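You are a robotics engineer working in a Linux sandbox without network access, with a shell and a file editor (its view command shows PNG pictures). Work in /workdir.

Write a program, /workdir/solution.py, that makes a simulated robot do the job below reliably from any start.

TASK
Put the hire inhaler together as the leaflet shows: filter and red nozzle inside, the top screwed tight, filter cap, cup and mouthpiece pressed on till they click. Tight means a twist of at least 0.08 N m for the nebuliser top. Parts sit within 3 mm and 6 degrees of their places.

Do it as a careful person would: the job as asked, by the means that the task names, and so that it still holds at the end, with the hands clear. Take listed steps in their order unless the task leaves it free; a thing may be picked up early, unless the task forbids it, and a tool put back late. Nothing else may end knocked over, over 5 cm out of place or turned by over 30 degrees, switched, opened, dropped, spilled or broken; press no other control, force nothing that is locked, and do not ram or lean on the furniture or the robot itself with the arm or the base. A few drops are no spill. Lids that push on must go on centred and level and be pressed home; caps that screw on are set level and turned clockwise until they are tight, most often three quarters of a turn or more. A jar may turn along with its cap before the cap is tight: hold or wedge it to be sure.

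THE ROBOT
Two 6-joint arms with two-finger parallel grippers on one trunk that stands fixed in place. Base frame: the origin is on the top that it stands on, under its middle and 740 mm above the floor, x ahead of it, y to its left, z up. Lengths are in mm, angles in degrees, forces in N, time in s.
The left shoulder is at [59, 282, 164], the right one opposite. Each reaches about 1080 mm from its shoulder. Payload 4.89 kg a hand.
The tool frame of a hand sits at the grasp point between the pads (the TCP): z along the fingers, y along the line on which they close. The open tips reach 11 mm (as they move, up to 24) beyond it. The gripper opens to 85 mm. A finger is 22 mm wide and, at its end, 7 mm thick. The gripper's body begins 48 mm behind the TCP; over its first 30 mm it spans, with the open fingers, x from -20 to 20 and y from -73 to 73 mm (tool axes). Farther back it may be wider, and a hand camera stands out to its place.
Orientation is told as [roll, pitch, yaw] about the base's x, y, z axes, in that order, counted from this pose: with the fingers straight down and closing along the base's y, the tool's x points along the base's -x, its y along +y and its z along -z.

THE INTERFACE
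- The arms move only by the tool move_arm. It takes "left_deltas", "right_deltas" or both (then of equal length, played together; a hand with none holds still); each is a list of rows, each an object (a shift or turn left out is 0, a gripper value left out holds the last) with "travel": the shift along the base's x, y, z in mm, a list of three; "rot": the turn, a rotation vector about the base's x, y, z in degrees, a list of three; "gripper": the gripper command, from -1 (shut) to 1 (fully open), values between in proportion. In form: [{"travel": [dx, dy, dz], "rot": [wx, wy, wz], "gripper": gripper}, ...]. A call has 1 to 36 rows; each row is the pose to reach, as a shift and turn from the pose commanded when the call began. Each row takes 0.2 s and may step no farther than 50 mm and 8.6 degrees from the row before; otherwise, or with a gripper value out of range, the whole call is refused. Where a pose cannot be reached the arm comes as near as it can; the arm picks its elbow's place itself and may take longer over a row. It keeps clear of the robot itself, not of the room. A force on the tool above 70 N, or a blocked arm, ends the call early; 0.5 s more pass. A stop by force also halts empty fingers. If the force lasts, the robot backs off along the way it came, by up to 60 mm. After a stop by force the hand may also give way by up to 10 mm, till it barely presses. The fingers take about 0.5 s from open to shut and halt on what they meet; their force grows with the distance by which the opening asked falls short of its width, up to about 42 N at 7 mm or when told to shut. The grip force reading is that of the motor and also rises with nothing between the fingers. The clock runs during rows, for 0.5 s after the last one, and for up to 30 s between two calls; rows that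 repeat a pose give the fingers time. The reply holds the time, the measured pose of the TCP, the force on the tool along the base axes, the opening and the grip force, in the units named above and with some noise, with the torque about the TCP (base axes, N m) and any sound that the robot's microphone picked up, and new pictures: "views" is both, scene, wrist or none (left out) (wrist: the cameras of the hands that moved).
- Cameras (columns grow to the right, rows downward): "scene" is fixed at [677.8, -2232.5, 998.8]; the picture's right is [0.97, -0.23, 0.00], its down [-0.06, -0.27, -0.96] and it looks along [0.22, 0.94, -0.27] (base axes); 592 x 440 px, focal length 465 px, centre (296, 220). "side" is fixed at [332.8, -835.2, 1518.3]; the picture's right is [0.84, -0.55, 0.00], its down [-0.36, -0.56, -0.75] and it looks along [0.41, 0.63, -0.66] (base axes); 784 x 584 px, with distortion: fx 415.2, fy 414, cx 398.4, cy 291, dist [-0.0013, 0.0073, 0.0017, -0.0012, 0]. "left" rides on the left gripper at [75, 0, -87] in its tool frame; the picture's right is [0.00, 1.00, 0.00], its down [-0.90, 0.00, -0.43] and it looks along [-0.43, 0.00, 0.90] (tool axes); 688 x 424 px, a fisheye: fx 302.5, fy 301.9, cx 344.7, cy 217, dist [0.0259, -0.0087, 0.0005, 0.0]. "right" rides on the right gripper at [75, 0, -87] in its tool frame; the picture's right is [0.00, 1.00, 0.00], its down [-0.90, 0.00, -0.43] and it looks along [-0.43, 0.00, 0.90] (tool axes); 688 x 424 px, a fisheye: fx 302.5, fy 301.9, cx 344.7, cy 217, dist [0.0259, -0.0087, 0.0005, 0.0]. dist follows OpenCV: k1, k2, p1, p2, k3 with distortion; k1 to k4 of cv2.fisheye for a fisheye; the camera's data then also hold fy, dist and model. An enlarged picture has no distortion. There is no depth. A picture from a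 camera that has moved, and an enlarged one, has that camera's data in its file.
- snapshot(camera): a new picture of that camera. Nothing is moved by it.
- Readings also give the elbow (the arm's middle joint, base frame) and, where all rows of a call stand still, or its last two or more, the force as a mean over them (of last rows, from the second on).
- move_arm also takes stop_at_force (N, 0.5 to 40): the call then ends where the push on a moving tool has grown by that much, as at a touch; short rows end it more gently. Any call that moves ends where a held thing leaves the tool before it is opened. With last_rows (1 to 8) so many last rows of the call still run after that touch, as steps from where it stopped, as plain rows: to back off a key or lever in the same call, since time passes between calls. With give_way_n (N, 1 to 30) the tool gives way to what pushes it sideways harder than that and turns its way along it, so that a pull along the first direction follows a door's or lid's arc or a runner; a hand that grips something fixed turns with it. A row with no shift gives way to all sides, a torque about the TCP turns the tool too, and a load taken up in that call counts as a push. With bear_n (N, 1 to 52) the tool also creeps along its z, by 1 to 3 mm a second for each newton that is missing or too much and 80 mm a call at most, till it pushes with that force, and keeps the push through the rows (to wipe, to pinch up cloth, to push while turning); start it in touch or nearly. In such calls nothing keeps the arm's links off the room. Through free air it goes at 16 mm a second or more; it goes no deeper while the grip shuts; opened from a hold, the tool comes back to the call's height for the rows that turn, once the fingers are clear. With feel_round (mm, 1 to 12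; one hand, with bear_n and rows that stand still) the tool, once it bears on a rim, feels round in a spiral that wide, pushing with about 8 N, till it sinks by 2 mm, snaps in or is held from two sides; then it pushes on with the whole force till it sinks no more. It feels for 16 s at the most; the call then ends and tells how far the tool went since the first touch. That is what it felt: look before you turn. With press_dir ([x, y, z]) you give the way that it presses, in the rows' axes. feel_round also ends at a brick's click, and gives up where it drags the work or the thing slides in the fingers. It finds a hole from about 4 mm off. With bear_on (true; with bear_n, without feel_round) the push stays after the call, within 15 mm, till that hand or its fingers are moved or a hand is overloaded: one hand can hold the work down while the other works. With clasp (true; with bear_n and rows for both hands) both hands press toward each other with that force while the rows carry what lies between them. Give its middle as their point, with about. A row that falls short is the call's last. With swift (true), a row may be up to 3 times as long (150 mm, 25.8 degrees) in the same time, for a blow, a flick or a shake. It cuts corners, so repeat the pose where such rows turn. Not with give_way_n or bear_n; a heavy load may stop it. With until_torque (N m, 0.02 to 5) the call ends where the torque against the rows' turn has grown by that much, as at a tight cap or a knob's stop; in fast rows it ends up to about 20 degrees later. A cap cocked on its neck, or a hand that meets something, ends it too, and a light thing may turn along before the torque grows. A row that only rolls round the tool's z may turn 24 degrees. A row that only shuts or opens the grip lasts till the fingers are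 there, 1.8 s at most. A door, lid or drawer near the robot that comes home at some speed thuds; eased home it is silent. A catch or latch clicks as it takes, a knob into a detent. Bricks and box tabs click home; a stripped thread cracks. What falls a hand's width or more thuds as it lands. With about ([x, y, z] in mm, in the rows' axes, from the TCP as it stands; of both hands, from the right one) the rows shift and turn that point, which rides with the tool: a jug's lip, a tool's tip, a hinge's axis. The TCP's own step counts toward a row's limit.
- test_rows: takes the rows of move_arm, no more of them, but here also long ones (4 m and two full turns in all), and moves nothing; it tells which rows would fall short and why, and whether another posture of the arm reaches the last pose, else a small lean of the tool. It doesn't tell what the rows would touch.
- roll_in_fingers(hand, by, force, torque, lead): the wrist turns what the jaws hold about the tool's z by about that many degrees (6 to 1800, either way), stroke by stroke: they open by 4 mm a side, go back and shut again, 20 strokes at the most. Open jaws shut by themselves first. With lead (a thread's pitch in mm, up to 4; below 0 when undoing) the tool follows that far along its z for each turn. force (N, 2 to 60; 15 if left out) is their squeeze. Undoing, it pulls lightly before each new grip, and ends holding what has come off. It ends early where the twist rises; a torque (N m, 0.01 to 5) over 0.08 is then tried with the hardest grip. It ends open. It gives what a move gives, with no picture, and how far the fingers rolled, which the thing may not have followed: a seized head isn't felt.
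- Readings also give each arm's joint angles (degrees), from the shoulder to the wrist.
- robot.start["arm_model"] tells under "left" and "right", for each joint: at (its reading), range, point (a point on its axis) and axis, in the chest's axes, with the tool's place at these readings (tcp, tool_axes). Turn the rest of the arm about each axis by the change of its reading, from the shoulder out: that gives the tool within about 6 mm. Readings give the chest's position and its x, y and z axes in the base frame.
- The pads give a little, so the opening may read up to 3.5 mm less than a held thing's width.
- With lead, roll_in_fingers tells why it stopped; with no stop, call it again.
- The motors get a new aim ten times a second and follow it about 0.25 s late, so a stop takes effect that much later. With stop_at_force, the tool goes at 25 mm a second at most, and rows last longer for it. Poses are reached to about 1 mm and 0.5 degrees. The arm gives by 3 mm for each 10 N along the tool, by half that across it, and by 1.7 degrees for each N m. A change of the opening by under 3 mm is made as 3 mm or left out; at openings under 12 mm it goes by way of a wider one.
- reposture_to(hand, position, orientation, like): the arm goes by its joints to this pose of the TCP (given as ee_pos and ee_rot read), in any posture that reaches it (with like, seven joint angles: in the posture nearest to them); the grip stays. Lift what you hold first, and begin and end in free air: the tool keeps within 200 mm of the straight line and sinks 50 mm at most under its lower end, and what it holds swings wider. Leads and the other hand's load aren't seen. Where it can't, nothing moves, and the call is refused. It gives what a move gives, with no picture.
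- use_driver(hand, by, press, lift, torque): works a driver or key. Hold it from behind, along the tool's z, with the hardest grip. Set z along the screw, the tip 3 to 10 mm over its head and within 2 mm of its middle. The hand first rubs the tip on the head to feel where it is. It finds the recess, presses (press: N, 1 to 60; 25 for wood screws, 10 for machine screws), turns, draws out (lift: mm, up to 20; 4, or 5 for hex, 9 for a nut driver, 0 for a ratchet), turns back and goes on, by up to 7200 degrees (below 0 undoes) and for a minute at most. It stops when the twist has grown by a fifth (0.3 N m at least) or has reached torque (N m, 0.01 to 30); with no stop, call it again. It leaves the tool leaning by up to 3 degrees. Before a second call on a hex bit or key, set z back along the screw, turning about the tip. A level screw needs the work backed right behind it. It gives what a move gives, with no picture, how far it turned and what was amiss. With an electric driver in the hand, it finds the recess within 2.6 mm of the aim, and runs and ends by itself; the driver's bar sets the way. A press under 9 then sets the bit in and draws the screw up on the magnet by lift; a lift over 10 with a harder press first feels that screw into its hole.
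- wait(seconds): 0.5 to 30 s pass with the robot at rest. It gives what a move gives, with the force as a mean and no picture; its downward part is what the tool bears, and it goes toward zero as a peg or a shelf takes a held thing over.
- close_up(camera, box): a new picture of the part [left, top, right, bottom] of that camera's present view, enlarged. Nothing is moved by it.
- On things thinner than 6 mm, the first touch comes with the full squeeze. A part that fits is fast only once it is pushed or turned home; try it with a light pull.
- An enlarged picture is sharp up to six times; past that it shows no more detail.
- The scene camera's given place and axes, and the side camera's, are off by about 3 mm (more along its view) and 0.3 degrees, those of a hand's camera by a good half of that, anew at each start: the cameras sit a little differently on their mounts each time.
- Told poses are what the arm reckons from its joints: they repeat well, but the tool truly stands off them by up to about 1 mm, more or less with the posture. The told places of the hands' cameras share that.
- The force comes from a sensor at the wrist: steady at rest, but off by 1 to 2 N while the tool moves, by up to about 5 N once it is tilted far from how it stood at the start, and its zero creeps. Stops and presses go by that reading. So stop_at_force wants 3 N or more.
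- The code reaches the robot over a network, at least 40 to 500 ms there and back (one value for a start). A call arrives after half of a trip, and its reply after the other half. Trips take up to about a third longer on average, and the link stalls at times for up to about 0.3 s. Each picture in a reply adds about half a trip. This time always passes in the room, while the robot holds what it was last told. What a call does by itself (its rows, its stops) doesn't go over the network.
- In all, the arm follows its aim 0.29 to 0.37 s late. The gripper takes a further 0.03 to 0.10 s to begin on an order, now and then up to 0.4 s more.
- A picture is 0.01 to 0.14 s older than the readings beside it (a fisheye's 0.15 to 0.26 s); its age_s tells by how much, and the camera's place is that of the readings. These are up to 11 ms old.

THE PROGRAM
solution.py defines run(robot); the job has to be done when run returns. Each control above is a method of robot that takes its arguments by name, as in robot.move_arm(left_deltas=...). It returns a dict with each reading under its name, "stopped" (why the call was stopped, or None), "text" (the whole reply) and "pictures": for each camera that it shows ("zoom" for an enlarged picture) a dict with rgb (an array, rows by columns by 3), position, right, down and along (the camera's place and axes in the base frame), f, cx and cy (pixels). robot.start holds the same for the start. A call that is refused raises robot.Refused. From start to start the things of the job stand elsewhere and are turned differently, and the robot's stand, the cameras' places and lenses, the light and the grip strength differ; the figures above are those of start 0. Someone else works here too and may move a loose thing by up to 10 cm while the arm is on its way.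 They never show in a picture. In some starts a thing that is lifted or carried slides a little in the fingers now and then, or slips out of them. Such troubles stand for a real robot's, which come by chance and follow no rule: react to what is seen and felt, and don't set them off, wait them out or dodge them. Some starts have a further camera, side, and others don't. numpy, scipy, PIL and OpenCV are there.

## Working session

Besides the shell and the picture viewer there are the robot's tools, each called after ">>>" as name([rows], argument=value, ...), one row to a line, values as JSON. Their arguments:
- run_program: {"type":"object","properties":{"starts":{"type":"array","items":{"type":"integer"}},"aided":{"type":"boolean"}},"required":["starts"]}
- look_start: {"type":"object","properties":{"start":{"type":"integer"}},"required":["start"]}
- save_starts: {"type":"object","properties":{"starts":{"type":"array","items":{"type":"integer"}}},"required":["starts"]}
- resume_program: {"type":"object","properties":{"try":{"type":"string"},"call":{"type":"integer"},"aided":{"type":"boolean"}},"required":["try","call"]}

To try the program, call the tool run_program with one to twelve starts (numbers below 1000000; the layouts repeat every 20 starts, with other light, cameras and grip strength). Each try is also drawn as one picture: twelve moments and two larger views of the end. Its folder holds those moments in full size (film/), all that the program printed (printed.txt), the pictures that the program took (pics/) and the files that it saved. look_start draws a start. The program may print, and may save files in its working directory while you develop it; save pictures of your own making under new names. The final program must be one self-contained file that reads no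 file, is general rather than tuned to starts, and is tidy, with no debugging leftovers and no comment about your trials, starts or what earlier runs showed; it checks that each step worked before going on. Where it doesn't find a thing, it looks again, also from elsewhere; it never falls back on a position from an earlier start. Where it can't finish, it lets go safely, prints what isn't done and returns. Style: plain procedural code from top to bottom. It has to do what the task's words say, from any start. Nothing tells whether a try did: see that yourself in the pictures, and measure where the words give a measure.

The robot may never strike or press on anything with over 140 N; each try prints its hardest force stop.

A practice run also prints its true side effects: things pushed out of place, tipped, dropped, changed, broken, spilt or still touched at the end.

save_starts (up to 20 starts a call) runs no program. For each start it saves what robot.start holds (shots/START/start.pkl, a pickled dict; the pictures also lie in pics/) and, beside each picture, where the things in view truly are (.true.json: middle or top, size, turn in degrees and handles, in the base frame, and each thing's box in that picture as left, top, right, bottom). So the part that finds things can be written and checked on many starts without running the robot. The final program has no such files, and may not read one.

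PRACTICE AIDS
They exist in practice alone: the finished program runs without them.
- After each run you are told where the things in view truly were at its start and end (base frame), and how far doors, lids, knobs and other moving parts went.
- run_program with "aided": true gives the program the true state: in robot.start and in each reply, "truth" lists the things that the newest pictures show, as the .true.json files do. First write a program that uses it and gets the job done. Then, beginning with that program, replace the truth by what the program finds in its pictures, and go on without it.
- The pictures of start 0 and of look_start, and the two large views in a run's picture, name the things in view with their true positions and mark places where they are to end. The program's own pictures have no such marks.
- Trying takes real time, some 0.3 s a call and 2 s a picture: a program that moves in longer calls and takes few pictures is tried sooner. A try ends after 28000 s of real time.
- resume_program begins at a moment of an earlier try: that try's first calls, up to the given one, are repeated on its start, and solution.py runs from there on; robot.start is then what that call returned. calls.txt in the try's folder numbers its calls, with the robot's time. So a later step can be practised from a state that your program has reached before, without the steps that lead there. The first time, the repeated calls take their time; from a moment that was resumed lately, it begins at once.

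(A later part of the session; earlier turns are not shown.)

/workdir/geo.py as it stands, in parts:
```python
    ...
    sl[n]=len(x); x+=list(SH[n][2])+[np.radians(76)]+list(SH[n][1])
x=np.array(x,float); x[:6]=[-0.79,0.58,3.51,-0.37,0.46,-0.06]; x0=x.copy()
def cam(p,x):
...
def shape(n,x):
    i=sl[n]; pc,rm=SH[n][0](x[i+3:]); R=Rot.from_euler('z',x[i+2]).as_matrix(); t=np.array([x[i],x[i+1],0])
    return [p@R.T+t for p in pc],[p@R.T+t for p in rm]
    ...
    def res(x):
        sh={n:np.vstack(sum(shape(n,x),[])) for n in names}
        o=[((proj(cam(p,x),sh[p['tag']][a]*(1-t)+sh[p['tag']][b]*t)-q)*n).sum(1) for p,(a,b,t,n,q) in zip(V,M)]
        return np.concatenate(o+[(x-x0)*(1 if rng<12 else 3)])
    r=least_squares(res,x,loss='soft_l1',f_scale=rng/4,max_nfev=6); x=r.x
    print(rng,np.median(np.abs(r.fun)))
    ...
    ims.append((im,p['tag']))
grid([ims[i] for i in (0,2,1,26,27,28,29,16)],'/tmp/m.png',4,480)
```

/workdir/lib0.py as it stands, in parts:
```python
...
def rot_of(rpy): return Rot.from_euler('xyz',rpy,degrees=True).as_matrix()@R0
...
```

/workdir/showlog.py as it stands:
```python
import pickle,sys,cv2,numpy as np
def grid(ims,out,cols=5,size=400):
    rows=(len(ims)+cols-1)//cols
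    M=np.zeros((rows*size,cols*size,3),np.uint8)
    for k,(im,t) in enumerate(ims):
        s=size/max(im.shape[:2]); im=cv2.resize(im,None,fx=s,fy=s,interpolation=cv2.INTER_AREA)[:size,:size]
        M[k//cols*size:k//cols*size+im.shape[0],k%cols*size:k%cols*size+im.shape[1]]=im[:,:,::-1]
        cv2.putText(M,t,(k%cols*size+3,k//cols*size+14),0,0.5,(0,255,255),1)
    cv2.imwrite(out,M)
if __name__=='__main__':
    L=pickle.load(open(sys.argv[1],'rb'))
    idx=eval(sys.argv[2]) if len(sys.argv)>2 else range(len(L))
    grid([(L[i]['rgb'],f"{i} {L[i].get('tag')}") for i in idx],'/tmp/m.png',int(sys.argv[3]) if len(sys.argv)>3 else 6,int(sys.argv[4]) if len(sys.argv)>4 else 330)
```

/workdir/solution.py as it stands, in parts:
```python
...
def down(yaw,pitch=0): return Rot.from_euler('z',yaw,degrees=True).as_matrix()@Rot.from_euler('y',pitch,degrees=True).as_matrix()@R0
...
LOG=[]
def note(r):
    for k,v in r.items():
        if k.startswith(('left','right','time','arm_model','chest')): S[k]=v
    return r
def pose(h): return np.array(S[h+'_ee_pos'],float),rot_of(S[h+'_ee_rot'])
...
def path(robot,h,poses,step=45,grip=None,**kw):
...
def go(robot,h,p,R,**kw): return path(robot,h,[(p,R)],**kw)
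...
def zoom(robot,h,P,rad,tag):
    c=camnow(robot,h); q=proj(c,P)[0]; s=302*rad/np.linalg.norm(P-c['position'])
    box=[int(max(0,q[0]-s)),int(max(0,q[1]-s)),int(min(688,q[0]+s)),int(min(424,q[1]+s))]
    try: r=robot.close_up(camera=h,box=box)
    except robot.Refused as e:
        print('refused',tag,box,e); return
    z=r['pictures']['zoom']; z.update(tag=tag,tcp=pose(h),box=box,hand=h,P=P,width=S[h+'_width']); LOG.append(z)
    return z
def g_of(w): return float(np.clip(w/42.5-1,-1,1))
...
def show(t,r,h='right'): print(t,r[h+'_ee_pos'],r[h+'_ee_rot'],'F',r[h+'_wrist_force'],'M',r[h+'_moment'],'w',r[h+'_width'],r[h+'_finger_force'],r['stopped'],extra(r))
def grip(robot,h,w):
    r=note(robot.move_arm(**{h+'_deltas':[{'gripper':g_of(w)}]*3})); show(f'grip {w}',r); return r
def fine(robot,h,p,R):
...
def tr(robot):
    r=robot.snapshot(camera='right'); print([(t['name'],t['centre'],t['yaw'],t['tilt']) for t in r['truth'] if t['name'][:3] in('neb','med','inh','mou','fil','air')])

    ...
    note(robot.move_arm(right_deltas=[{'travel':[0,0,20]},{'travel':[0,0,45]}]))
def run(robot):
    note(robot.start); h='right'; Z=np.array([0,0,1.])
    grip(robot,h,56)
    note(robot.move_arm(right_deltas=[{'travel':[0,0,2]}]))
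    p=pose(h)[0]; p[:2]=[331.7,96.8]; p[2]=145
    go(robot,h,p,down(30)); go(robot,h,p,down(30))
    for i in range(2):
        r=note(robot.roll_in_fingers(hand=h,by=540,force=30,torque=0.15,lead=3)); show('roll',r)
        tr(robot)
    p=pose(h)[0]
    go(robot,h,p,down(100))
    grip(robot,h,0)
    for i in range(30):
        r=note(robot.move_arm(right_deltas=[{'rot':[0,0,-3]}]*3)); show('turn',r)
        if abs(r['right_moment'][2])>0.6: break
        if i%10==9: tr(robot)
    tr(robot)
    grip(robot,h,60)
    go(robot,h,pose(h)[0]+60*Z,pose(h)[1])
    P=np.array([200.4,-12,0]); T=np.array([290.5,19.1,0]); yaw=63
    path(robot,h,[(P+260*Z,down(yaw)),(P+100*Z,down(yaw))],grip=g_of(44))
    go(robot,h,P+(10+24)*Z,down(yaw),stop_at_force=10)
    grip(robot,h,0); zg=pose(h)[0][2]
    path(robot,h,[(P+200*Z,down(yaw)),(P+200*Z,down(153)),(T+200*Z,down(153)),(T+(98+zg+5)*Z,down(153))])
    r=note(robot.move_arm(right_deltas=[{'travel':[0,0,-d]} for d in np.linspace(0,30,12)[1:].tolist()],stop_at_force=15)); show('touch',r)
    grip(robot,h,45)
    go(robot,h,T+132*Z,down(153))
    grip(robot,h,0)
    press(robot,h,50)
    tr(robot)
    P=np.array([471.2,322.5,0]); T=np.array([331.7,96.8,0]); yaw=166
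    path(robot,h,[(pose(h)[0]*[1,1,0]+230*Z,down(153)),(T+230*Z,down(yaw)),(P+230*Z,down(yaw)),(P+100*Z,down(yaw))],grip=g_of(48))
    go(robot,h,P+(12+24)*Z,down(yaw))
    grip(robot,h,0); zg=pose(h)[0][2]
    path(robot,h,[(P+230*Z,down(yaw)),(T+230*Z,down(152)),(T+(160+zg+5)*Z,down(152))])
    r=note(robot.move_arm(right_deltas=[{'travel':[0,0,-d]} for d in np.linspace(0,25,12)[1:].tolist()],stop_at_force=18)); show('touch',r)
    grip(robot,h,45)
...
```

```bash
cd /workdir; grep -n roll runs/008_start0/calls.txt; python3 - <<'E'
s=open('solution.py').read()
s=s[:s.index('def run(robot):')]+'''
def run(robot):
    note(robot.start); h='right'; Z=np.array([0,0,1.])
    T=np.array([331.6,96.9,0])
    R=down(140,-70); z=R[:,2]; H=T+96*Z-10*z
    path(robot,h,[(T+230*Z,pose(h)[1]),(T+230*Z,down(50)),(T+230*Z,down(140)),(H-100*z+80*Z,R),(H-70*z,R)],grip=g_of(65))
    zoom(robot,h,T+110*Z,60,'pre')
    r=go(robot,h,H,R,stop_at_force=8); show('in',r)
    r=grip(robot,h,28)
    zoom(robot,h,T+110*Z,60,'held')
    l='left'
    path(robot,l,[(T+420*Z,down(-15)),(T+230*Z,down(-15))],grip=g_of(58))
    zoom(robot,l,T+140*Z,60,'left over')
    r=go(robot,l,T+144.5*Z,down(-15),stop_at_force=8); show('L',r,l)
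    zoom(robot,h,T+120*Z,60,'both')
    r=grip(robot,l,0); show('L',r,l)
    tr(robot)
    for i in range(25):
        r=note(robot.move_arm(left_deltas=[{'rot':[0,0,-2]}]*3)); show('turn',r,l); print('      R',r['right_wrist_force'],r['right_moment'])
        if i%4==3: tr(robot)
        if abs(r['left_moment'][2])>0.7: break
    tr(robot)
    zoom(robot,h,T+120*Z,60,'both')
    z=robot.close_up(camera='side',box=[200,390,330,500])['pictures']['zoom']; LOG.append(z)
    z=robot.close_up(camera='scene',box=[70,220,180,305])['pictures']['zoom']; LOG.append(z)
    grip(robot,l,60); tr(robot)
    go(robot,l,T+330*Z,pose(l)[1])
    pickle.dump(LOG,open('log.pkl','wb'))
'''
s=s.replace("show(f'grip {w}',r)","show(f'grip {w}',r,h)")
open('solution.py','w').write(s)
E
```

```text
151:151 267.9 s roll_in_fingers
153:153 281.7 s roll_in_fingers
```

>>> resume_program(try="runs/008_start0", call=152, aided=true)

```text
start 0: the program crashed; ended at 288 s after 7 calls; force stops 0; side effects: ih cup is still touched; picture: runs/009_start0/film.png
truly, at the start (base frame, mm): inhaler compressor middle [313.0, 61.0, 43.0], turned 63.0 degrees; air filter middle [263.0, -152.0, 10.0], turned 19.0 degrees; nozzle insert middle [113.0, -125.0, 23.0], turned 41.0 degrees; filter cap middle [201.0, -12.0, 12.0], turned 38.0 degrees; medicine cup middle [465.0, 30.0, 25.0], turned 15.0 degrees; nebuliser top middle [382.0, 222.0, 21.0], turned 64.0 degrees; mouthpiece middle [480.0, 320.0, 19.0], turned 76.0 degrees; leaflet middle [271.0, 305.0, 133.0], turned 47.0 degrees
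truly, at the end (base frame, mm): inhaler compressor middle [313.0, 61.0, 43.0], turned 62.0 degrees; air filter middle [291.0, 19.0, 88.0], turned 19.0 degrees; filter cap middle [201.0, -12.0, 12.0], turned 38.0 degrees; medicine cup middle [332.0, 97.0, 99.0], turned 11.0 degrees; nebuliser top middle [332.0, 97.0, 137.0], turned -117.0 degrees; mouthpiece middle [480.0, 320.0, 19.0], turned 76.0 degrees; leaflet middle [271.0, 305.0, 133.0], turned 47.0 degrees
go right [389.2  48.6 123.4] [389.2, 48.8, 123.3] [-0.4, -70.2, 140.4] None [19.7, 30.7, 0.0, 97.6, 73.9, 35.7, -150.0]
go right [338.8  90.9  99.4] [338.7, 90.2, 99.2] [0.8, -69.9, 139.3] None [25.5, 30.7, 0.0, 103.1, 85.2, 31.4, -142.8]
in [338.7, 90.2, 99.2] [0.8, -69.9, 139.3] F [1.7, 1.8, 0.1] M [-0.06, 0.04, 0.27] w 65.3 0.1 None ['stops so far: 2, the hardest at 106 N']
grip 28 [339.3, 90.5, 99.4] [0.6, -69.9, 139.4] F [1.9, 2.4, 0.6] M [-0.08, 0.06, 0.31] w 36.4 41.0 None ['stops so far: 2, the hardest at 106 N']
go left [331.6  96.9 230. ] [331.3, 97.0, 230.0] [0.2, -0.2, -14.7] None [31.6, -10.4, 0.0, 116.7, 106.5, 90.2, 16.8]
Traceback (most recent call last):
  File "solution.py", line 100, in run
    zoom(robot,l,T+140*Z,60,'left over')
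    ~~~~^^^^^^^^^^^^^^^^^^^^^^^^^^^^^^^^
  File "solution.py", line 57, in zoom
    c=camnow(robot,h); q=proj(c,P)[0]; s=302*rad/np.linalg.norm(P-c['position'])
  File "solution.py", line 51, in camnow
    c=dict(robot.start['pictures'][h]); p0=np.array(robot.start[h+'_ee_pos']); Ra=rot_of(robot.start[h+'_ee_rot'])
           ~~~~~~~~~~~~~~~~~~~~~~~^^^
KeyError: 'left'
```

```bash
cd /workdir; d=$(ls -d runs/* | tail -1); sed -e "s/'stops so far[^]]*\]//" -e "s/stopped in row[^[]*\[/STOP[/" -e "s/('air[^)]*), //" -e "s/('filter cap[^)]*), //" -e "s/('mouth[^)]*)//" $d/printed.txt | cut -c1-320 | head -110; python3 showlog.py $d/log.pkl 'range(7)' 4 480
```

```text
go right [389.2  48.6 123.4] [389.2, 48.8, 123.3] [-0.4, -70.2, 140.4] None [19.7, 30.7, 0.0, 97.6, 73.9, 35.7, -150.0]
go right [338.8  90.9  99.4] [338.7, 90.2, 99.2] [0.8, -69.9, 139.3] None [25.5, 30.7, 0.0, 103.1, 85.2, 31.4, -142.8]
in [338.7, 90.2, 99.2] [0.8, -69.9, 139.3] F [1.7, 1.8, 0.1] M [-0.06, 0.04, 0.27] w 65.3 0.1 None [
grip 28 [339.3, 90.5, 99.4] [0.6, -69.9, 139.4] F [1.9, 2.4, 0.6] M [-0.08, 0.06, 0.31] w 36.4 41.0 None [
go left [331.6  96.9 230. ] [331.3, 97.0, 230.0] [0.2, -0.2, -14.7] None [31.6, -10.4, 0.0, 116.7, 106.5, 90.2, 16.8]
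Traceback (most recent call last):
  File "solution.py", line 100, in run
    zoom(robot,l,T+140*Z,60,'left over')
    ~~~~^^^^^^^^^^^^^^^^^^^^^^^^^^^^^^^^
  File "solution.py", line 57, in zoom
    c=camnow(robot,h); q=proj(c,P)[0]; s=302*rad/np.linalg.norm(P-c['position'])
  File "solution.py", line 51, in camnow
    c=dict(robot.start['pictures'][h]); p0=np.array(robot.start[h+'_ee_pos']); Ra=rot_of(robot.start[h+'_ee_rot'])
           ~~~~~~~~~~~~~~~~~~~~~~~^^^
KeyError: 'left'Traceback (most recent call last):
  File "/workdir/showlog.py", line 11, in <module>
    L=pickle.load(open(sys.argv[1],'rb'))
                  ~~~~^^^^^^^^^^^^^^^^^^
FileNotFoundError: [Errno 2] No such file or directory: 'runs/009_start0/log.pkl'
```

View /tmp/m.png

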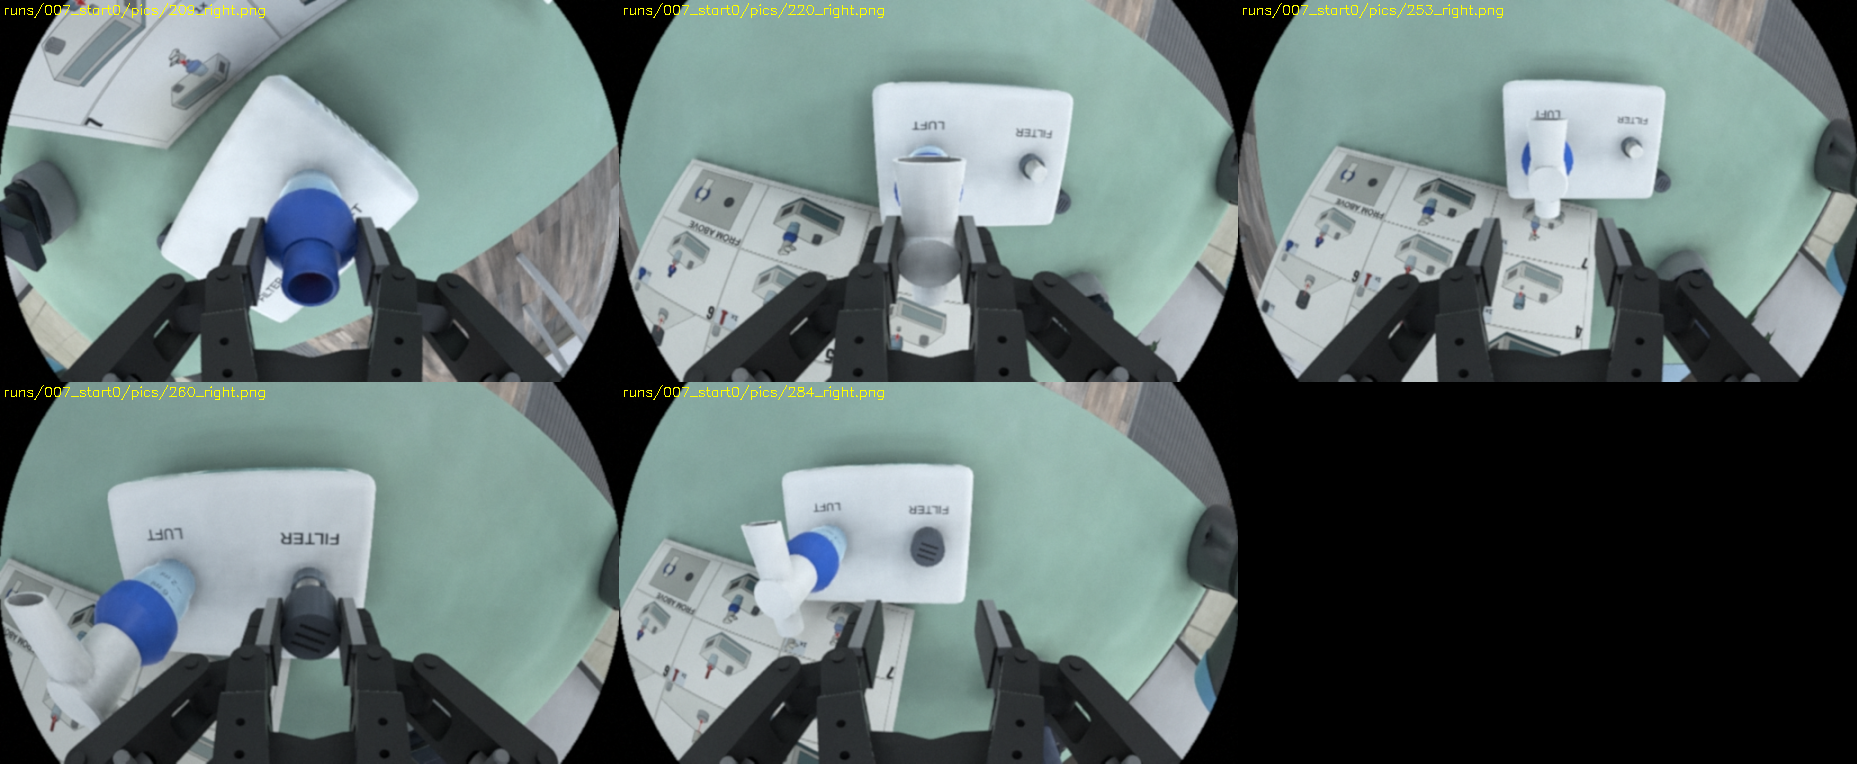

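```bash
cd /workdir; python3 - <<'E'
s=open('solution.py').read()
s=s.replace("    note(robot.start); h='right'; Z=np.array([0,0,1.])\n","    note(robot.start); h='right'; Z=np.array([0,0,1.])\n    robot.start['pictures']['left']=robot.snapshot(camera='left')['pictures']['left']\n")
open('solution.py','w').write(s)
E
cat > last.sh <<'E'
d=$(ls -d runs/* | tail -1); sed -e "s/'stops so far[^]]*\]//" -e "s/stopped in row[^[]*\[/STOP[/" -e "s/('air[^)]*), //" -e "s/('filter cap[^)]*), //" -e "s/('mouth[^)]*)//" $d/printed.txt | cut -c1-320 | head -${1:-110}
E
```

```text
(no output)
```

>>> resume_program(try="runs/008_start0", call=152, aided=true)

```text
start 0: the program ran to its end; ended at 305 s after 22 calls; force stops 0; side effects: ih cup is still touched; picture: runs/010_start0/film.png
truly, at the start (base frame, mm): inhaler compressor middle [313.0, 61.0, 43.0], turned 63.0 degrees; air filter middle [263.0, -152.0, 10.0], turned 19.0 degrees; nozzle insert middle [113.0, -125.0, 23.0], turned 41.0 degrees; filter cap middle [201.0, -12.0, 12.0], turned 38.0 degrees; medicine cup middle [465.0, 30.0, 25.0], turned 15.0 degrees; nebuliser top middle [382.0, 222.0, 21.0], turned 64.0 degrees; mouthpiece middle [480.0, 320.0, 19.0], turned 76.0 degrees; leaflet middle [271.0, 305.0, 133.0], turned 47.0 degrees
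truly, at the end (base frame, mm): inhaler compressor middle [313.0, 61.0, 43.0], turned 62.0 degrees; air filter middle [291.0, 19.0, 88.0], turned 19.0 degrees; filter cap middle [201.0, -12.0, 12.0], turned 38.0 degrees; medicine cup middle [332.0, 97.0, 99.0], turned 11.0 degrees; nebuliser top middle [332.0, 97.0, 137.0], turned -119.0 degrees; mouthpiece middle [480.0, 320.0, 19.0], turned 76.0 degrees; leaflet middle [271.0, 305.0, 133.0], turned 47.0 degrees
 31.1, -143.6]
in [338.7, 90.9, 99.8] [-0.5, -70.2, 140.6] F [1.6, 1.6, 0.1] M [-0.01, 0.04, 0.25] w 65.3 0.0 None ['stops so far: 2, the hardest at 106 N']
grip 28 [339.2, 90.7, 100.0] [-0.5, -70.2, 140.5] F [1.8, 2.0, 0.5] M [-0.04, 0.06, 0.28] w 36.4 40.5 None ['stops so far: 2, the hardest at 106 N']
go left [331.6  96.9 230. ] [331.0, 97.0, 230.4] [0.0, -0.2, -14.9] None [31.5, -10.4, 0.0, 116.7, 106.4, 90.1, 16.6]
go left [331.6  96.9 144.5] [332.1, 96.7, 144.1] [0.0, 0.4, -14.9] None [31.4, -4.7, 0.0, 125.5, 120.5, 89.9, 16.5]
L [332.1, 96.7, 144.1] [0.0, 0.4, -14.9] F [0.5, 0.1, 0.1] M [-0.05, 0.08, -0.03] w 58.4 0.2 None ['stops so far: 2, the hardest at 106 N']
grip 0 [332.1, 96.5, 144.6] [-0.1, 0.3, -14.9] F [0.8, -0.1, 0.2] M [-0.04, 0.12, -0.02] w 42.8 41.6 None ['stops so far: 2, the hardest at 106 N']
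L [332.1, 96.5, 144.6] [-0.1, 0.3, -14.9] F [0.8, -0.1, 0.2] M [-0.04, 0.12, -0.02] w 42.8 41.6 None ['stops so far: 2, the hardest at 106 N']
[('inhaler compressor', [313.0, 61.0, 43.0], 62.0, 0), ('air filter', [291.0, 19.0, 88.0], 19.0, 1), ('filter cap', [201.0, -12.0, 12.0], 38.0, 0), ('medicine cup', [332.0, 97.0, 99.0], 11.0, 0), ('nebuliser top', [332.0, 97.0, 137.0], -117.0, 0), ('mouthpiece', [480.0, 320.0, 19.0], 76.0, 0)]
turn [332.1, 96.5, 144.6] [-0.1, 0.3, -16.6] F [1.1, 0.1, -0.4] M [-0.11, 0.12, 0.15] w 43.2 41.4 None ['stops so far: 2, the hardest at 106 N']
      R [1.0, 1.5, 1.2] [-0.04, 0.06, 0.18]
turn [332.1, 96.5, 144.6] [-0.1, 0.2, -17.8] F [0.7, -0.6, -0.5] M [-0.05, 0.11, 0.76] w 42.8 41.9 None ['stops so far: 2, the hardest at 106 N']
      R [-0.3, 1.4, 0.2] [-0.08, 0.02, -0.43]
[('inhaler compressor', [313.0, 61.0, 43.0], 62.0, 0), ('air filter', [291.0, 19.0, 88.0], 19.0, 1), ('filter cap', [201.0, -12.0, 12.0], 38.0, 0), ('medicine cup', [332.0, 97.0, 99.0], 9.0, 0), ('nebuliser top', [332.0, 97.0, 137.0], -120.0, 0), ('mouthpiece', [480.0, 320.0, 19.0], 76.0, 0)]
grip 60 [332.1, 96.6, 143.7] [-0.1, 0.2, -19.0] F [0.4, 0.0, 0.0] M [-0.04, 0.03, -0.01] w 60.1 0.0 None ['stops so far: 2, the hardest at 106 N']
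[('inhaler compressor', [313.0, 61.0, 43.0], 62.0, 0), ('air filter', [291.0, 19.0, 88.0], 19.0, 1), ('filter cap', [201.0, -12.0, 12.0], 38.0, 0), ('medicine cup', [332.0, 97.0, 99.0], 11.0, 0), ('nebuliser top', [332.0, 97.0, 137.0], -119.0, 0), ('mouthpiece', [480.0, 320.0, 19.0], 76.0, 0)]
go left [331.6  96.9 330. ] [331.5, 97.4, 330.8] [-0.1, 0.2, -19.0] None [31.3, -12.5, 0.0, 103.3, 90.7, 89.8, 12.2]
```

```bash
cd /workdir; bash last.sh; d=$(ls -d runs/* | tail -1); python3 showlog.py $d/log.pkl 'range(7)' 4 480
```

```text
go right [389.2  48.6 123.4] [388.9, 48.6, 123.2] [0.7, -70.0, 139.4] None [19.7, 30.6, 0.0, 97.6, 73.9, 35.9, -149.5]
go right [338.8  90.9  99.4] [338.7, 90.9, 99.8] [-0.5, -70.2, 140.6] None [25.5, 30.8, 0.0, 103.0, 84.8, 31.1, -143.6]
in [338.7, 90.9, 99.8] [-0.5, -70.2, 140.6] F [1.6, 1.6, 0.1] M [-0.01, 0.04, 0.25] w 65.3 0.0 None [
grip 28 [339.2, 90.7, 100.0] [-0.5, -70.2, 140.5] F [1.8, 2.0, 0.5] M [-0.04, 0.06, 0.28] w 36.4 40.5 None [
go left [331.6  96.9 230. ] [331.0, 97.0, 230.4] [0.0, -0.2, -14.9] None [31.5, -10.4, 0.0, 116.7, 106.4, 90.1, 16.6]
go left [331.6  96.9 144.5] [332.1, 96.7, 144.1] [0.0, 0.4, -14.9] None [31.4, -4.7, 0.0, 125.5, 120.5, 89.9, 16.5]
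L [332.1, 96.7, 144.1] [0.0, 0.4, -14.9] F [0.5, 0.1, 0.1] M [-0.05, 0.08, -0.03] w 58.4 0.2 None [
grip 0 [332.1, 96.5, 144.6] [-0.1, 0.3, -14.9] F [0.8, -0.1, 0.2] M [-0.04, 0.12, -0.02] w 42.8 41.6 None [
L [332.1, 96.5, 144.6] [-0.1, 0.3, -14.9] F [0.8, -0.1, 0.2] M [-0.04, 0.12, -0.02] w 42.8 41.6 None [
[('inhaler compressor', [313.0, 61.0, 43.0], 62.0, 0), ('medicine cup', [332.0, 97.0, 99.0], 11.0, 0), ('nebuliser top', [332.0, 97.0, 137.0], -117.0, 0), ]
turn [332.1, 96.5, 144.6] [-0.1, 0.3, -16.6] F [1.1, 0.1, -0.4] M [-0.11, 0.12, 0.15] w 43.2 41.4 None [
      R [1.0, 1.5, 1.2] [-0.04, 0.06, 0.18]
turn [332.1, 96.5, 144.6] [-0.1, 0.2, -17.8] F [0.7, -0.6, -0.5] M [-0.05, 0.11, 0.76] w 42.8 41.9 None [
      R [-0.3, 1.4, 0.2] [-0.08, 0.02, -0.43]
[('inhaler compressor', [313.0, 61.0, 43.0], 62.0, 0), ('medicine cup', [332.0, 97.0, 99.0], 9.0, 0), ('nebuliser top', [332.0, 97.0, 137.0], -120.0, 0), ]
grip 60 [332.1, 96.6, 143.7] [-0.1, 0.2, -19.0] F [0.4, 0.0, 0.0] M [-0.04, 0.03, -0.01] w 60.1 0.0 None [
[('inhaler compressor', [313.0, 61.0, 43.0], 62.0, 0), ('medicine cup', [332.0, 97.0, 99.0], 11.0, 0), ('nebuliser top', [332.0, 97.0, 137.0], -119.0, 0), ]
go left [331.6  96.9 330. ] [331.5, 97.4, 330.8] [-0.1, 0.2, -19.0] None [31.3, -12.5, 0.0, 103.3, 90.7, 89.8, 12.2]
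```

View /tmp/m.png

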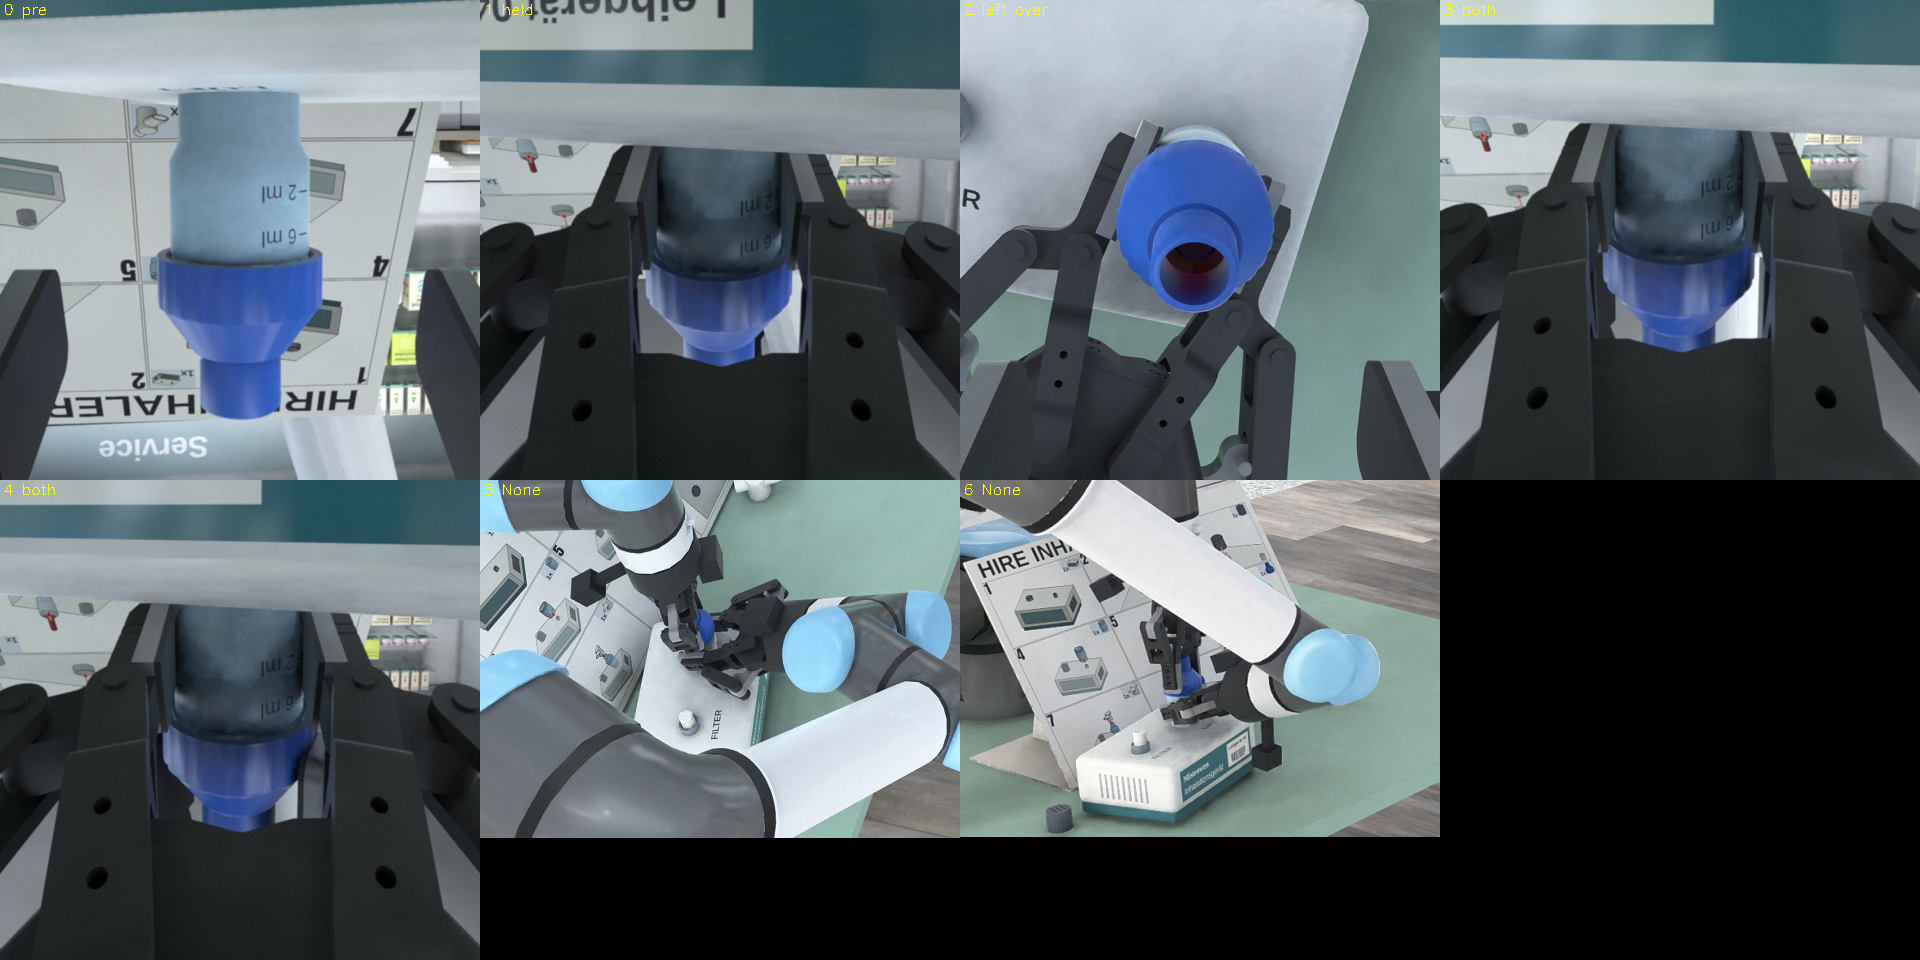

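```bash
mkdir -p /workdir/src; cd /workdir; cat > src/a_arm.py <<'E'
"""Assemble the hire inhaler as its leaflet shows.

One arm picks and fits the parts in the leaflet's order: filter, filter cap, cup, nozzle, top,
mouthpiece. The cup turns freely on its nipple, so that arm holds it from the side while the
other arm tightens the top. All places come from the hand cameras. Lengths are in mm.
"""
import cv2
import numpy as np
from scipy.spatial.transform import Rotation

HANDS = ("left", "right")
UP = np.array([0.0, 0.0, 1.0])
TOOL_DOWN = np.diag([-1.0, 1.0, -1.0])

# The right arm; the left one is its mirror image.
SHOULDER = np.array([60.0, -420.0, 164.0])
UPPER_ARM, FOREARM, WRIST_SIDE, WRIST_AHEAD, WRIST_TO_TCP = 424.6, 392.0, 134.0, 100.0, 242.0
JOINT_RANGE = np.array([[-165, 165], [-90, 107], [10, 161], [-60, 268], [12, 168], [-170, 170]])


# ---------------------------------------------------------------- geometry of the robot

def turn(axis, degrees):
    return Rotation.from_rotvec(np.asarray(axis, float) * degrees, degrees=True).as_matrix()


def wrap(degrees, period=360):
    return (degrees + period / 2) % period - period / 2


def heading(vector):
    return float(np.degrees(np.arctan2(vector[1], vector[0])))


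def at_height(point, z):
    return np.array([point[0], point[1], z], float)


def tool_axes(yaw, lean=0.0):
    """Tool pointing down, then leaned so that the fingers point toward the heading yaw."""
    return turn(UP, yaw) @ turn([0, 1, 0], -lean) @ TOOL_DOWN


def mirror(hand):
    return np.diag([1.0, -1.0 if hand == "left" else 1.0, 1.0])


def arm_frames(hand, joints):
    """TCP, tool axes, and the arm's links as (start, end, radius)."""
    pan, lift, elbow, wrist1, wrist2, wrist3 = np.radians(joints)
    ahead, side = np.array([np.cos(pan), np.sin(pan), 0]), np.array([-np.sin(pan), np.cos(pan), 0])
    knee = SHOULDER + UPPER_ARM * (ahead * np.sin(lift) + UP * np.cos(lift))
    end = knee + FOREARM * (ahead * np.sin(lift + elbow) + UP * np.cos(lift + elbow))
    slope = lift + elbow - wrist1
    out, across = ahead * np.cos(slope) - UP * np.sin(slope), -UP * np.cos(slope) - ahead * np.sin(slope)
    z = side * np.cos(wrist2) + across * np.sin(wrist2)
    x = -out * np.cos(wrist3) - (across * np.cos(wrist2) - side * np.sin(wrist2)) * np.sin(wrist3)
    bend = end + WRIST_SIDE * side
    centre = bend + WRIST_AHEAD * out
    links = [(SHOULDER - 130 * UP, SHOULDER + 20 * UP, 70), (SHOULDER, SHOULDER + 158 * side, 66),
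             (SHOULDER + 138 * side, knee + 138 * side, 56), (knee + 150 * side, knee, 66),
             (knee + 7 * side, end + 7 * side, 48), (end - 15 * side, bend, 46),
             (bend - 25 * out, centre, 46), (centre - 25 * z, centre + 95 * z, 44)]
    m = mirror(hand)
    axes = m @ np.column_stack([x, np.cross(z, x), z]) @ m
    return m @ (centre + WRIST_TO_TCP * z), axes, [(m @ a, m @ b, r) for a, b, r in links]


def joints_for(hand, position, axes):
    """Elbow-up joint angles for a pose, or None if it is out of the joints' range."""
    m = mirror(hand)
    x, z = m @ axes[:, 0], m @ axes[:, 2]
    centre = m @ position - WRIST_TO_TCP * z - SHOULDER
    distance = np.hypot(centre[0], centre[1])
    if distance < WRIST_SIDE + 20:
        return None
    pan = np.arctan2(centre[1], centre[0]) - np.arcsin(WRIST_SIDE / distance)
    ahead, side = np.array([np.cos(pan), np.sin(pan), 0]), np.array([-np.sin(pan), np.cos(pan), 0])
    wrist2 = np.arccos(np.clip(z @ side, -0.999, 0.999))
    slope = np.arctan2(-z @ ahead, -z[2])
    out, across = ahead * np.cos(slope) - UP * np.sin(slope), -UP * np.cos(slope) - ahead * np.sin(slope)
    end = centre - WRIST_AHEAD * out
    forward, up = end @ ahead, end[2]
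    cosine = (forward ** 2 + up ** 2 - UPPER_ARM ** 2 - FOREARM ** 2) / (2 * UPPER_ARM * FOREARM)
    if abs(cosine) > 1:
        return None
    elbow = np.arccos(cosine)
    lift = np.arctan2(forward, up) - np.arctan2(FOREARM * np.sin(elbow), UPPER_ARM + FOREARM * cosine)
    wrist3 = np.arctan2(-x @ (across * np.cos(wrist2) - side * np.sin(wrist2)), -x @ out)
    joints = np.degrees([pan, lift, elbow, lift + elbow - slope, wrist2, wrist3])
    return joints if np.all((joints >= JOINT_RANGE[:, 0]) & (joints <= JOINT_RANGE[:, 1])) else None


def tip_reach(width):
    """How far the fingertips stand beyond the TCP; they swing forward as they close."""
    return np.sqrt(57.15 ** 2 - (width / 2 - 5) ** 2) - 33.0


def hand_balls(width):
    """Gripper and camera as rows of (x, y, z, radius) in the tool's axes."""
    half, tip = width / 2, tip_reach(width)
    balls = [(0, 0, -82, 38), (0, 0, -110, 42), (0, 0, -135, 42), (-52, 0, -100, 27), (-52, 0, -118, 27),
             (50, 0, -108, 11), (66, 0, -106, 11), (82, 0, -102, 25)]
    for s in (-1, 1):
        for x in (-6.5, 0, 6.5):
            balls += [(x, s * (half + 4), tip - d, 5) for d in (5, 12, 20, 28, 36)]
        for x in (-7, 7):
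            balls += [(x, s * (half + 10), tip - d, 6) for d in (15, 25, 35)]
            balls += [(x, s * (half + 11), tip - 46, 11), (x, s * (half + 26), tip - 51, 10)]
            balls += [(x, s * (half + 26 + t * (36 - half * 0.85)), tip - 51 - t * (tip + 35), 13)
                      for t in (0.25, 0.5, 0.75, 1)]
            balls += [(x, s * (half / 2 + 12), tip / 2 - 58, 14), (x, s * 38, -88, 15)]
    return np.array(balls, float)


def link_balls(links):
    return np.vstack([np.column_stack([np.linspace(a, b, n), np.full(n, r)]) for a, b, r in links
                      for n in [int(np.linalg.norm(b - a) / r * 1.5) + 2]])


def placed(balls, position, axes):
    return np.column_stack([balls[:, :3] @ axes.T + position, balls[:, 3]])


POLE = link_balls([(np.array(a, float), np.array(b, float), r) for a, b, r in
                   [((0, 0, 10), (0, 0, 45), 50), ((0, 0, 90), (-130, 0, 850), 27),
                    ((-55, 0, 105), (55, 0, 105), 27)]])
E
cat > chk_arm.py <<'E'
import pickle,json,sys
exec(open('src/a_arm.py').read())
from lib0 import rot_of
def proj(pic,P):
    P=np.atleast_2d(P)-pic['position']; c=np.stack([P@pic['right'],P@pic['down'],P@pic['along']],1)
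    if pic.get('model')=='radial':
        uv,_=cv2.projectPoints(c,np.zeros(3),np.zeros(3),np.array([[pic['f'],0,pic['cx']],[0,pic['fy'],pic['cy']],[0,0,1]]),np.array(pic['dist'],float)); return uv[:,0],c[:,2]
    return np.stack([pic['cx']+pic['f']*c[:,0]/c[:,2],pic['cy']+pic['f']*c[:,1]/c[:,2]],1),c[:,2]
def draw(pic,B,k=2,lines=()):
    im=cv2.resize(pic['rgb'],None,fx=k,fy=k,interpolation=cv2.INTER_CUBIC)
    im=(255*(im/255.)**0.7).astype(np.uint8)
    uv,d=proj(pic,B[:,:3]); m=np.zeros(im.shape[:2],np.uint8)
    for u,dd,r in zip(uv,d,B[:,3]):
        if dd>50: cv2.circle(m,tuple((u*k).astype(int)),int(r*pic['f']/dd*k),255,-1)
    im[cv2.morphologyEx(m,cv2.MORPH_GRADIENT,np.ones((2,2)))>0]=(255,0,0)
    for L in lines: cv2.polylines(im,[(proj(pic,L)[0]*k).astype(np.int32)],True,(255,255,0),1)
    return im
for h,q,p,r in [('right',[25.5,30.8,103.0,84.8,31.1,-143.6],[338.7,90.9,99.8],[-0.5,-70.2,140.6]),('left',[31.4,-4.7,125.5,120.5,89.9,16.5],[332.1,96.7,144.1],[0,0.4,-14.9]),('right',[24.6,28.9,77.5,82.3,44.6,-122.5],[480.5,109.8,229.7],[-0.3,-50.1,137.0])]:
    P,R,_=arm_frames(h,q); print(P.round(1),p,np.abs(R-rot_of(r)).max().round(3),joints_for(h,np.array(p),rot_of(r)).round(1))
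ims=[]
for i,crop in ((11,(0,0,700,584)),(1,(0,80,450,584)),(14,(100,0,650,584))):
    s=pickle.load(open(f'shots/{i}/start.pkl','rb')); B=[POLE]
    for h in HANDS:
        P,R,links=arm_frames(h,np.delete(s[h+'_joint angles'],2)); B+=[link_balls(links),placed(hand_balls(85),P,R)]
    lines=[]
    for t in json.load(open(f'shots/{i}/pics/000_side.true.json'))['things']:
        if t['name']=='leaflet':
            R=turn(UP,t['yaw']); c=at_height(t['centre'],0)
            lines+=[np.array([[-210,-96,0],[210,-96,0],[210,43,265],[-210,43,265]])@R.T+c,np.array([[-140,-96,0],[140,-96,0],[140,96,0],[-140,96,0]])@R.T+c]
    im=draw(s['pictures']['side'],np.vstack(B),2,lines)[crop[1]*2:crop[3]*2,crop[0]*2:crop[2]*2]; ims.append(im)
L=pickle.load(open('runs/010_start0/log.pkl','rb'))
B=[]
for h,q,w in (('right',[25.5,30.8,103.0,84.8,31.1,-143.6],36.4),('left',[31.4,-4.7,125.5,120.5,89.9,13.5],43)):
    P,R,links=arm_frames(h,q); B+=[link_balls(links),placed(hand_balls(w),P,R)]
ims+=[draw(L[5],np.vstack(B),1),draw(L[6],np.vstack(B),2)]
from showlog import grid
grid([(i,'') for i in ims],'/tmp/m.png',3,680)
E
python3 chk_arm.py
```

```text
[338.8  91.   99.9] [338.7, 90.9, 99.8] 0.001 [  25.5   30.8  102.9   84.7   31.2 -143.6]
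[331.9  96.5 143.9] [332.1, 96.7, 144.1] 0.001 [ 31.4  -4.7 125.4 120.4  89.9  16.5]
[480.9 109.6 229.1] [480.5, 109.8, 229.7] 0.001 [  24.6   28.9   77.4   82.2   44.6 -122.4]
```

View /tmp/m.png

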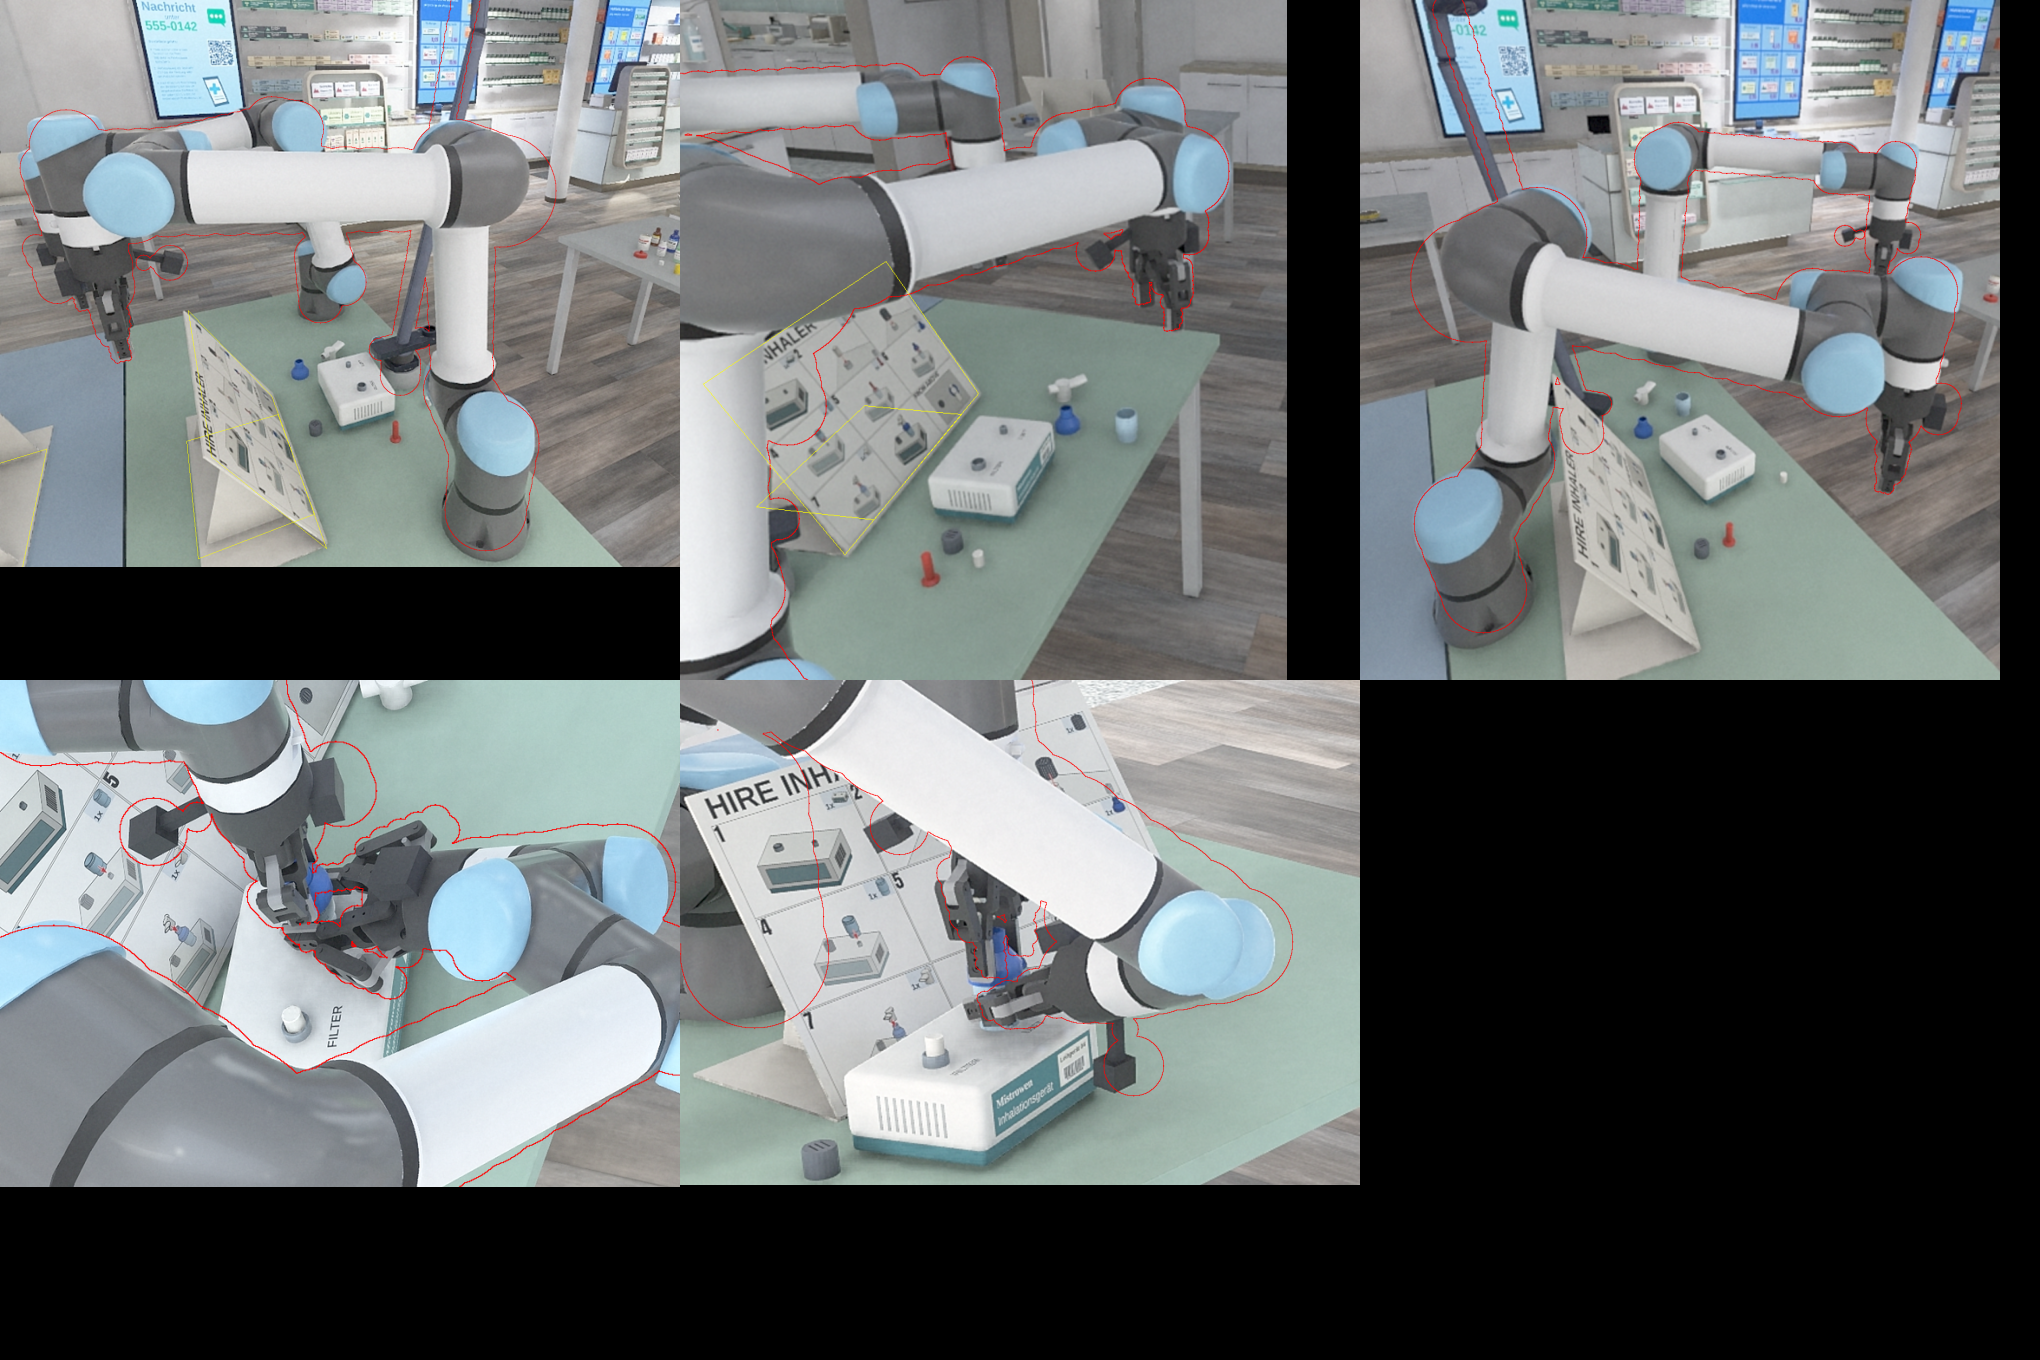

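```bash
cd /workdir; python3 - <<'E'
s=open('geo.py').read()
s=s.replace("x0=x.copy()","""
pin={'lport':{1:74,4:86},'fport':{1:74},'air filter':{3:20},'filter cap':{3:24},'medicine cup':{6:50},'nebuliser top':{7:42},'nozzle insert':{6:46},'mouthpiece':{3:37}}
W=np.ones(len(x))
for n,d in pin.items():
    for k,v in d.items(): x[sl[n]+3+k]=v; W[sl[n]+3+k]=300
for k in (2,4,6): x[sl['fport']+3+k]+=1
x0=x.copy()""")
s=s.replace("[(x-x0)*(1 if rng<12 else 3)]","[(x-x0)*W]").replace("loss='soft_l1'","loss=lambda z: np.where(np.arange(len(z))>=len(z)-len(x),np.array([z,1+0*z,0*z]),np.array([2*((1+z)**.5-1),(1+z)**-.5,-.5*(1+z)**-1.5]))")
s=s.replace("(0,2,1,26,27,28,29,16)","(0,1,10,13,14,16,17,19)")
open('geo2.py','w').write(s)
E
python3 geo2.py
```

```text
14 0.8808516483773834
10 0.7806942329105252
8 0.7518659839247027
6 0.7340176049050076
4 0.6988966006235244
3 0.6627429792452428
3 0.6510798577056613
3 0.6491828903863247
cam [-0.84  1.15  2.41 -0.16  0.48  0.07]
fport [290.39  18.64] 79.0 [10.61 74.   82.46  9.   84.3   8.01 83.81]
lport [330.65  96.66] 78.5 [ 6.01 74.   84.18  4.   86.    1.9 ]
air filter [ 262.67 -151.71] 63.1 [ 7.   18.98  5.75 20.  ]
nozzle insert [ 113.15 -124.57] 65.5 [12.13  0.86  6.45  6.02 43.37  3.5  46.  ]
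filter cap [200.35 -11.94] 76.6 [13.72 21.6  12.77 24.  ]
medicine cup [464.85  29.76] 76.2 [15.85 12.14 18.45 17.15 45.79 17.82 50.   15.87]
nebuliser top [381.97 222.21] 74.9 [21.85 12.58 11.97 26.98 10.94 40.7  10.02 42.    8.38]
mouthpiece [471.14 322.56] 76.0 [ 14.    34.68  12.44  37.    26.42  10.59   6.65 -43.1   31.64  12.88   5.37  26.15   8.99  26.85  -0.2 ]
```

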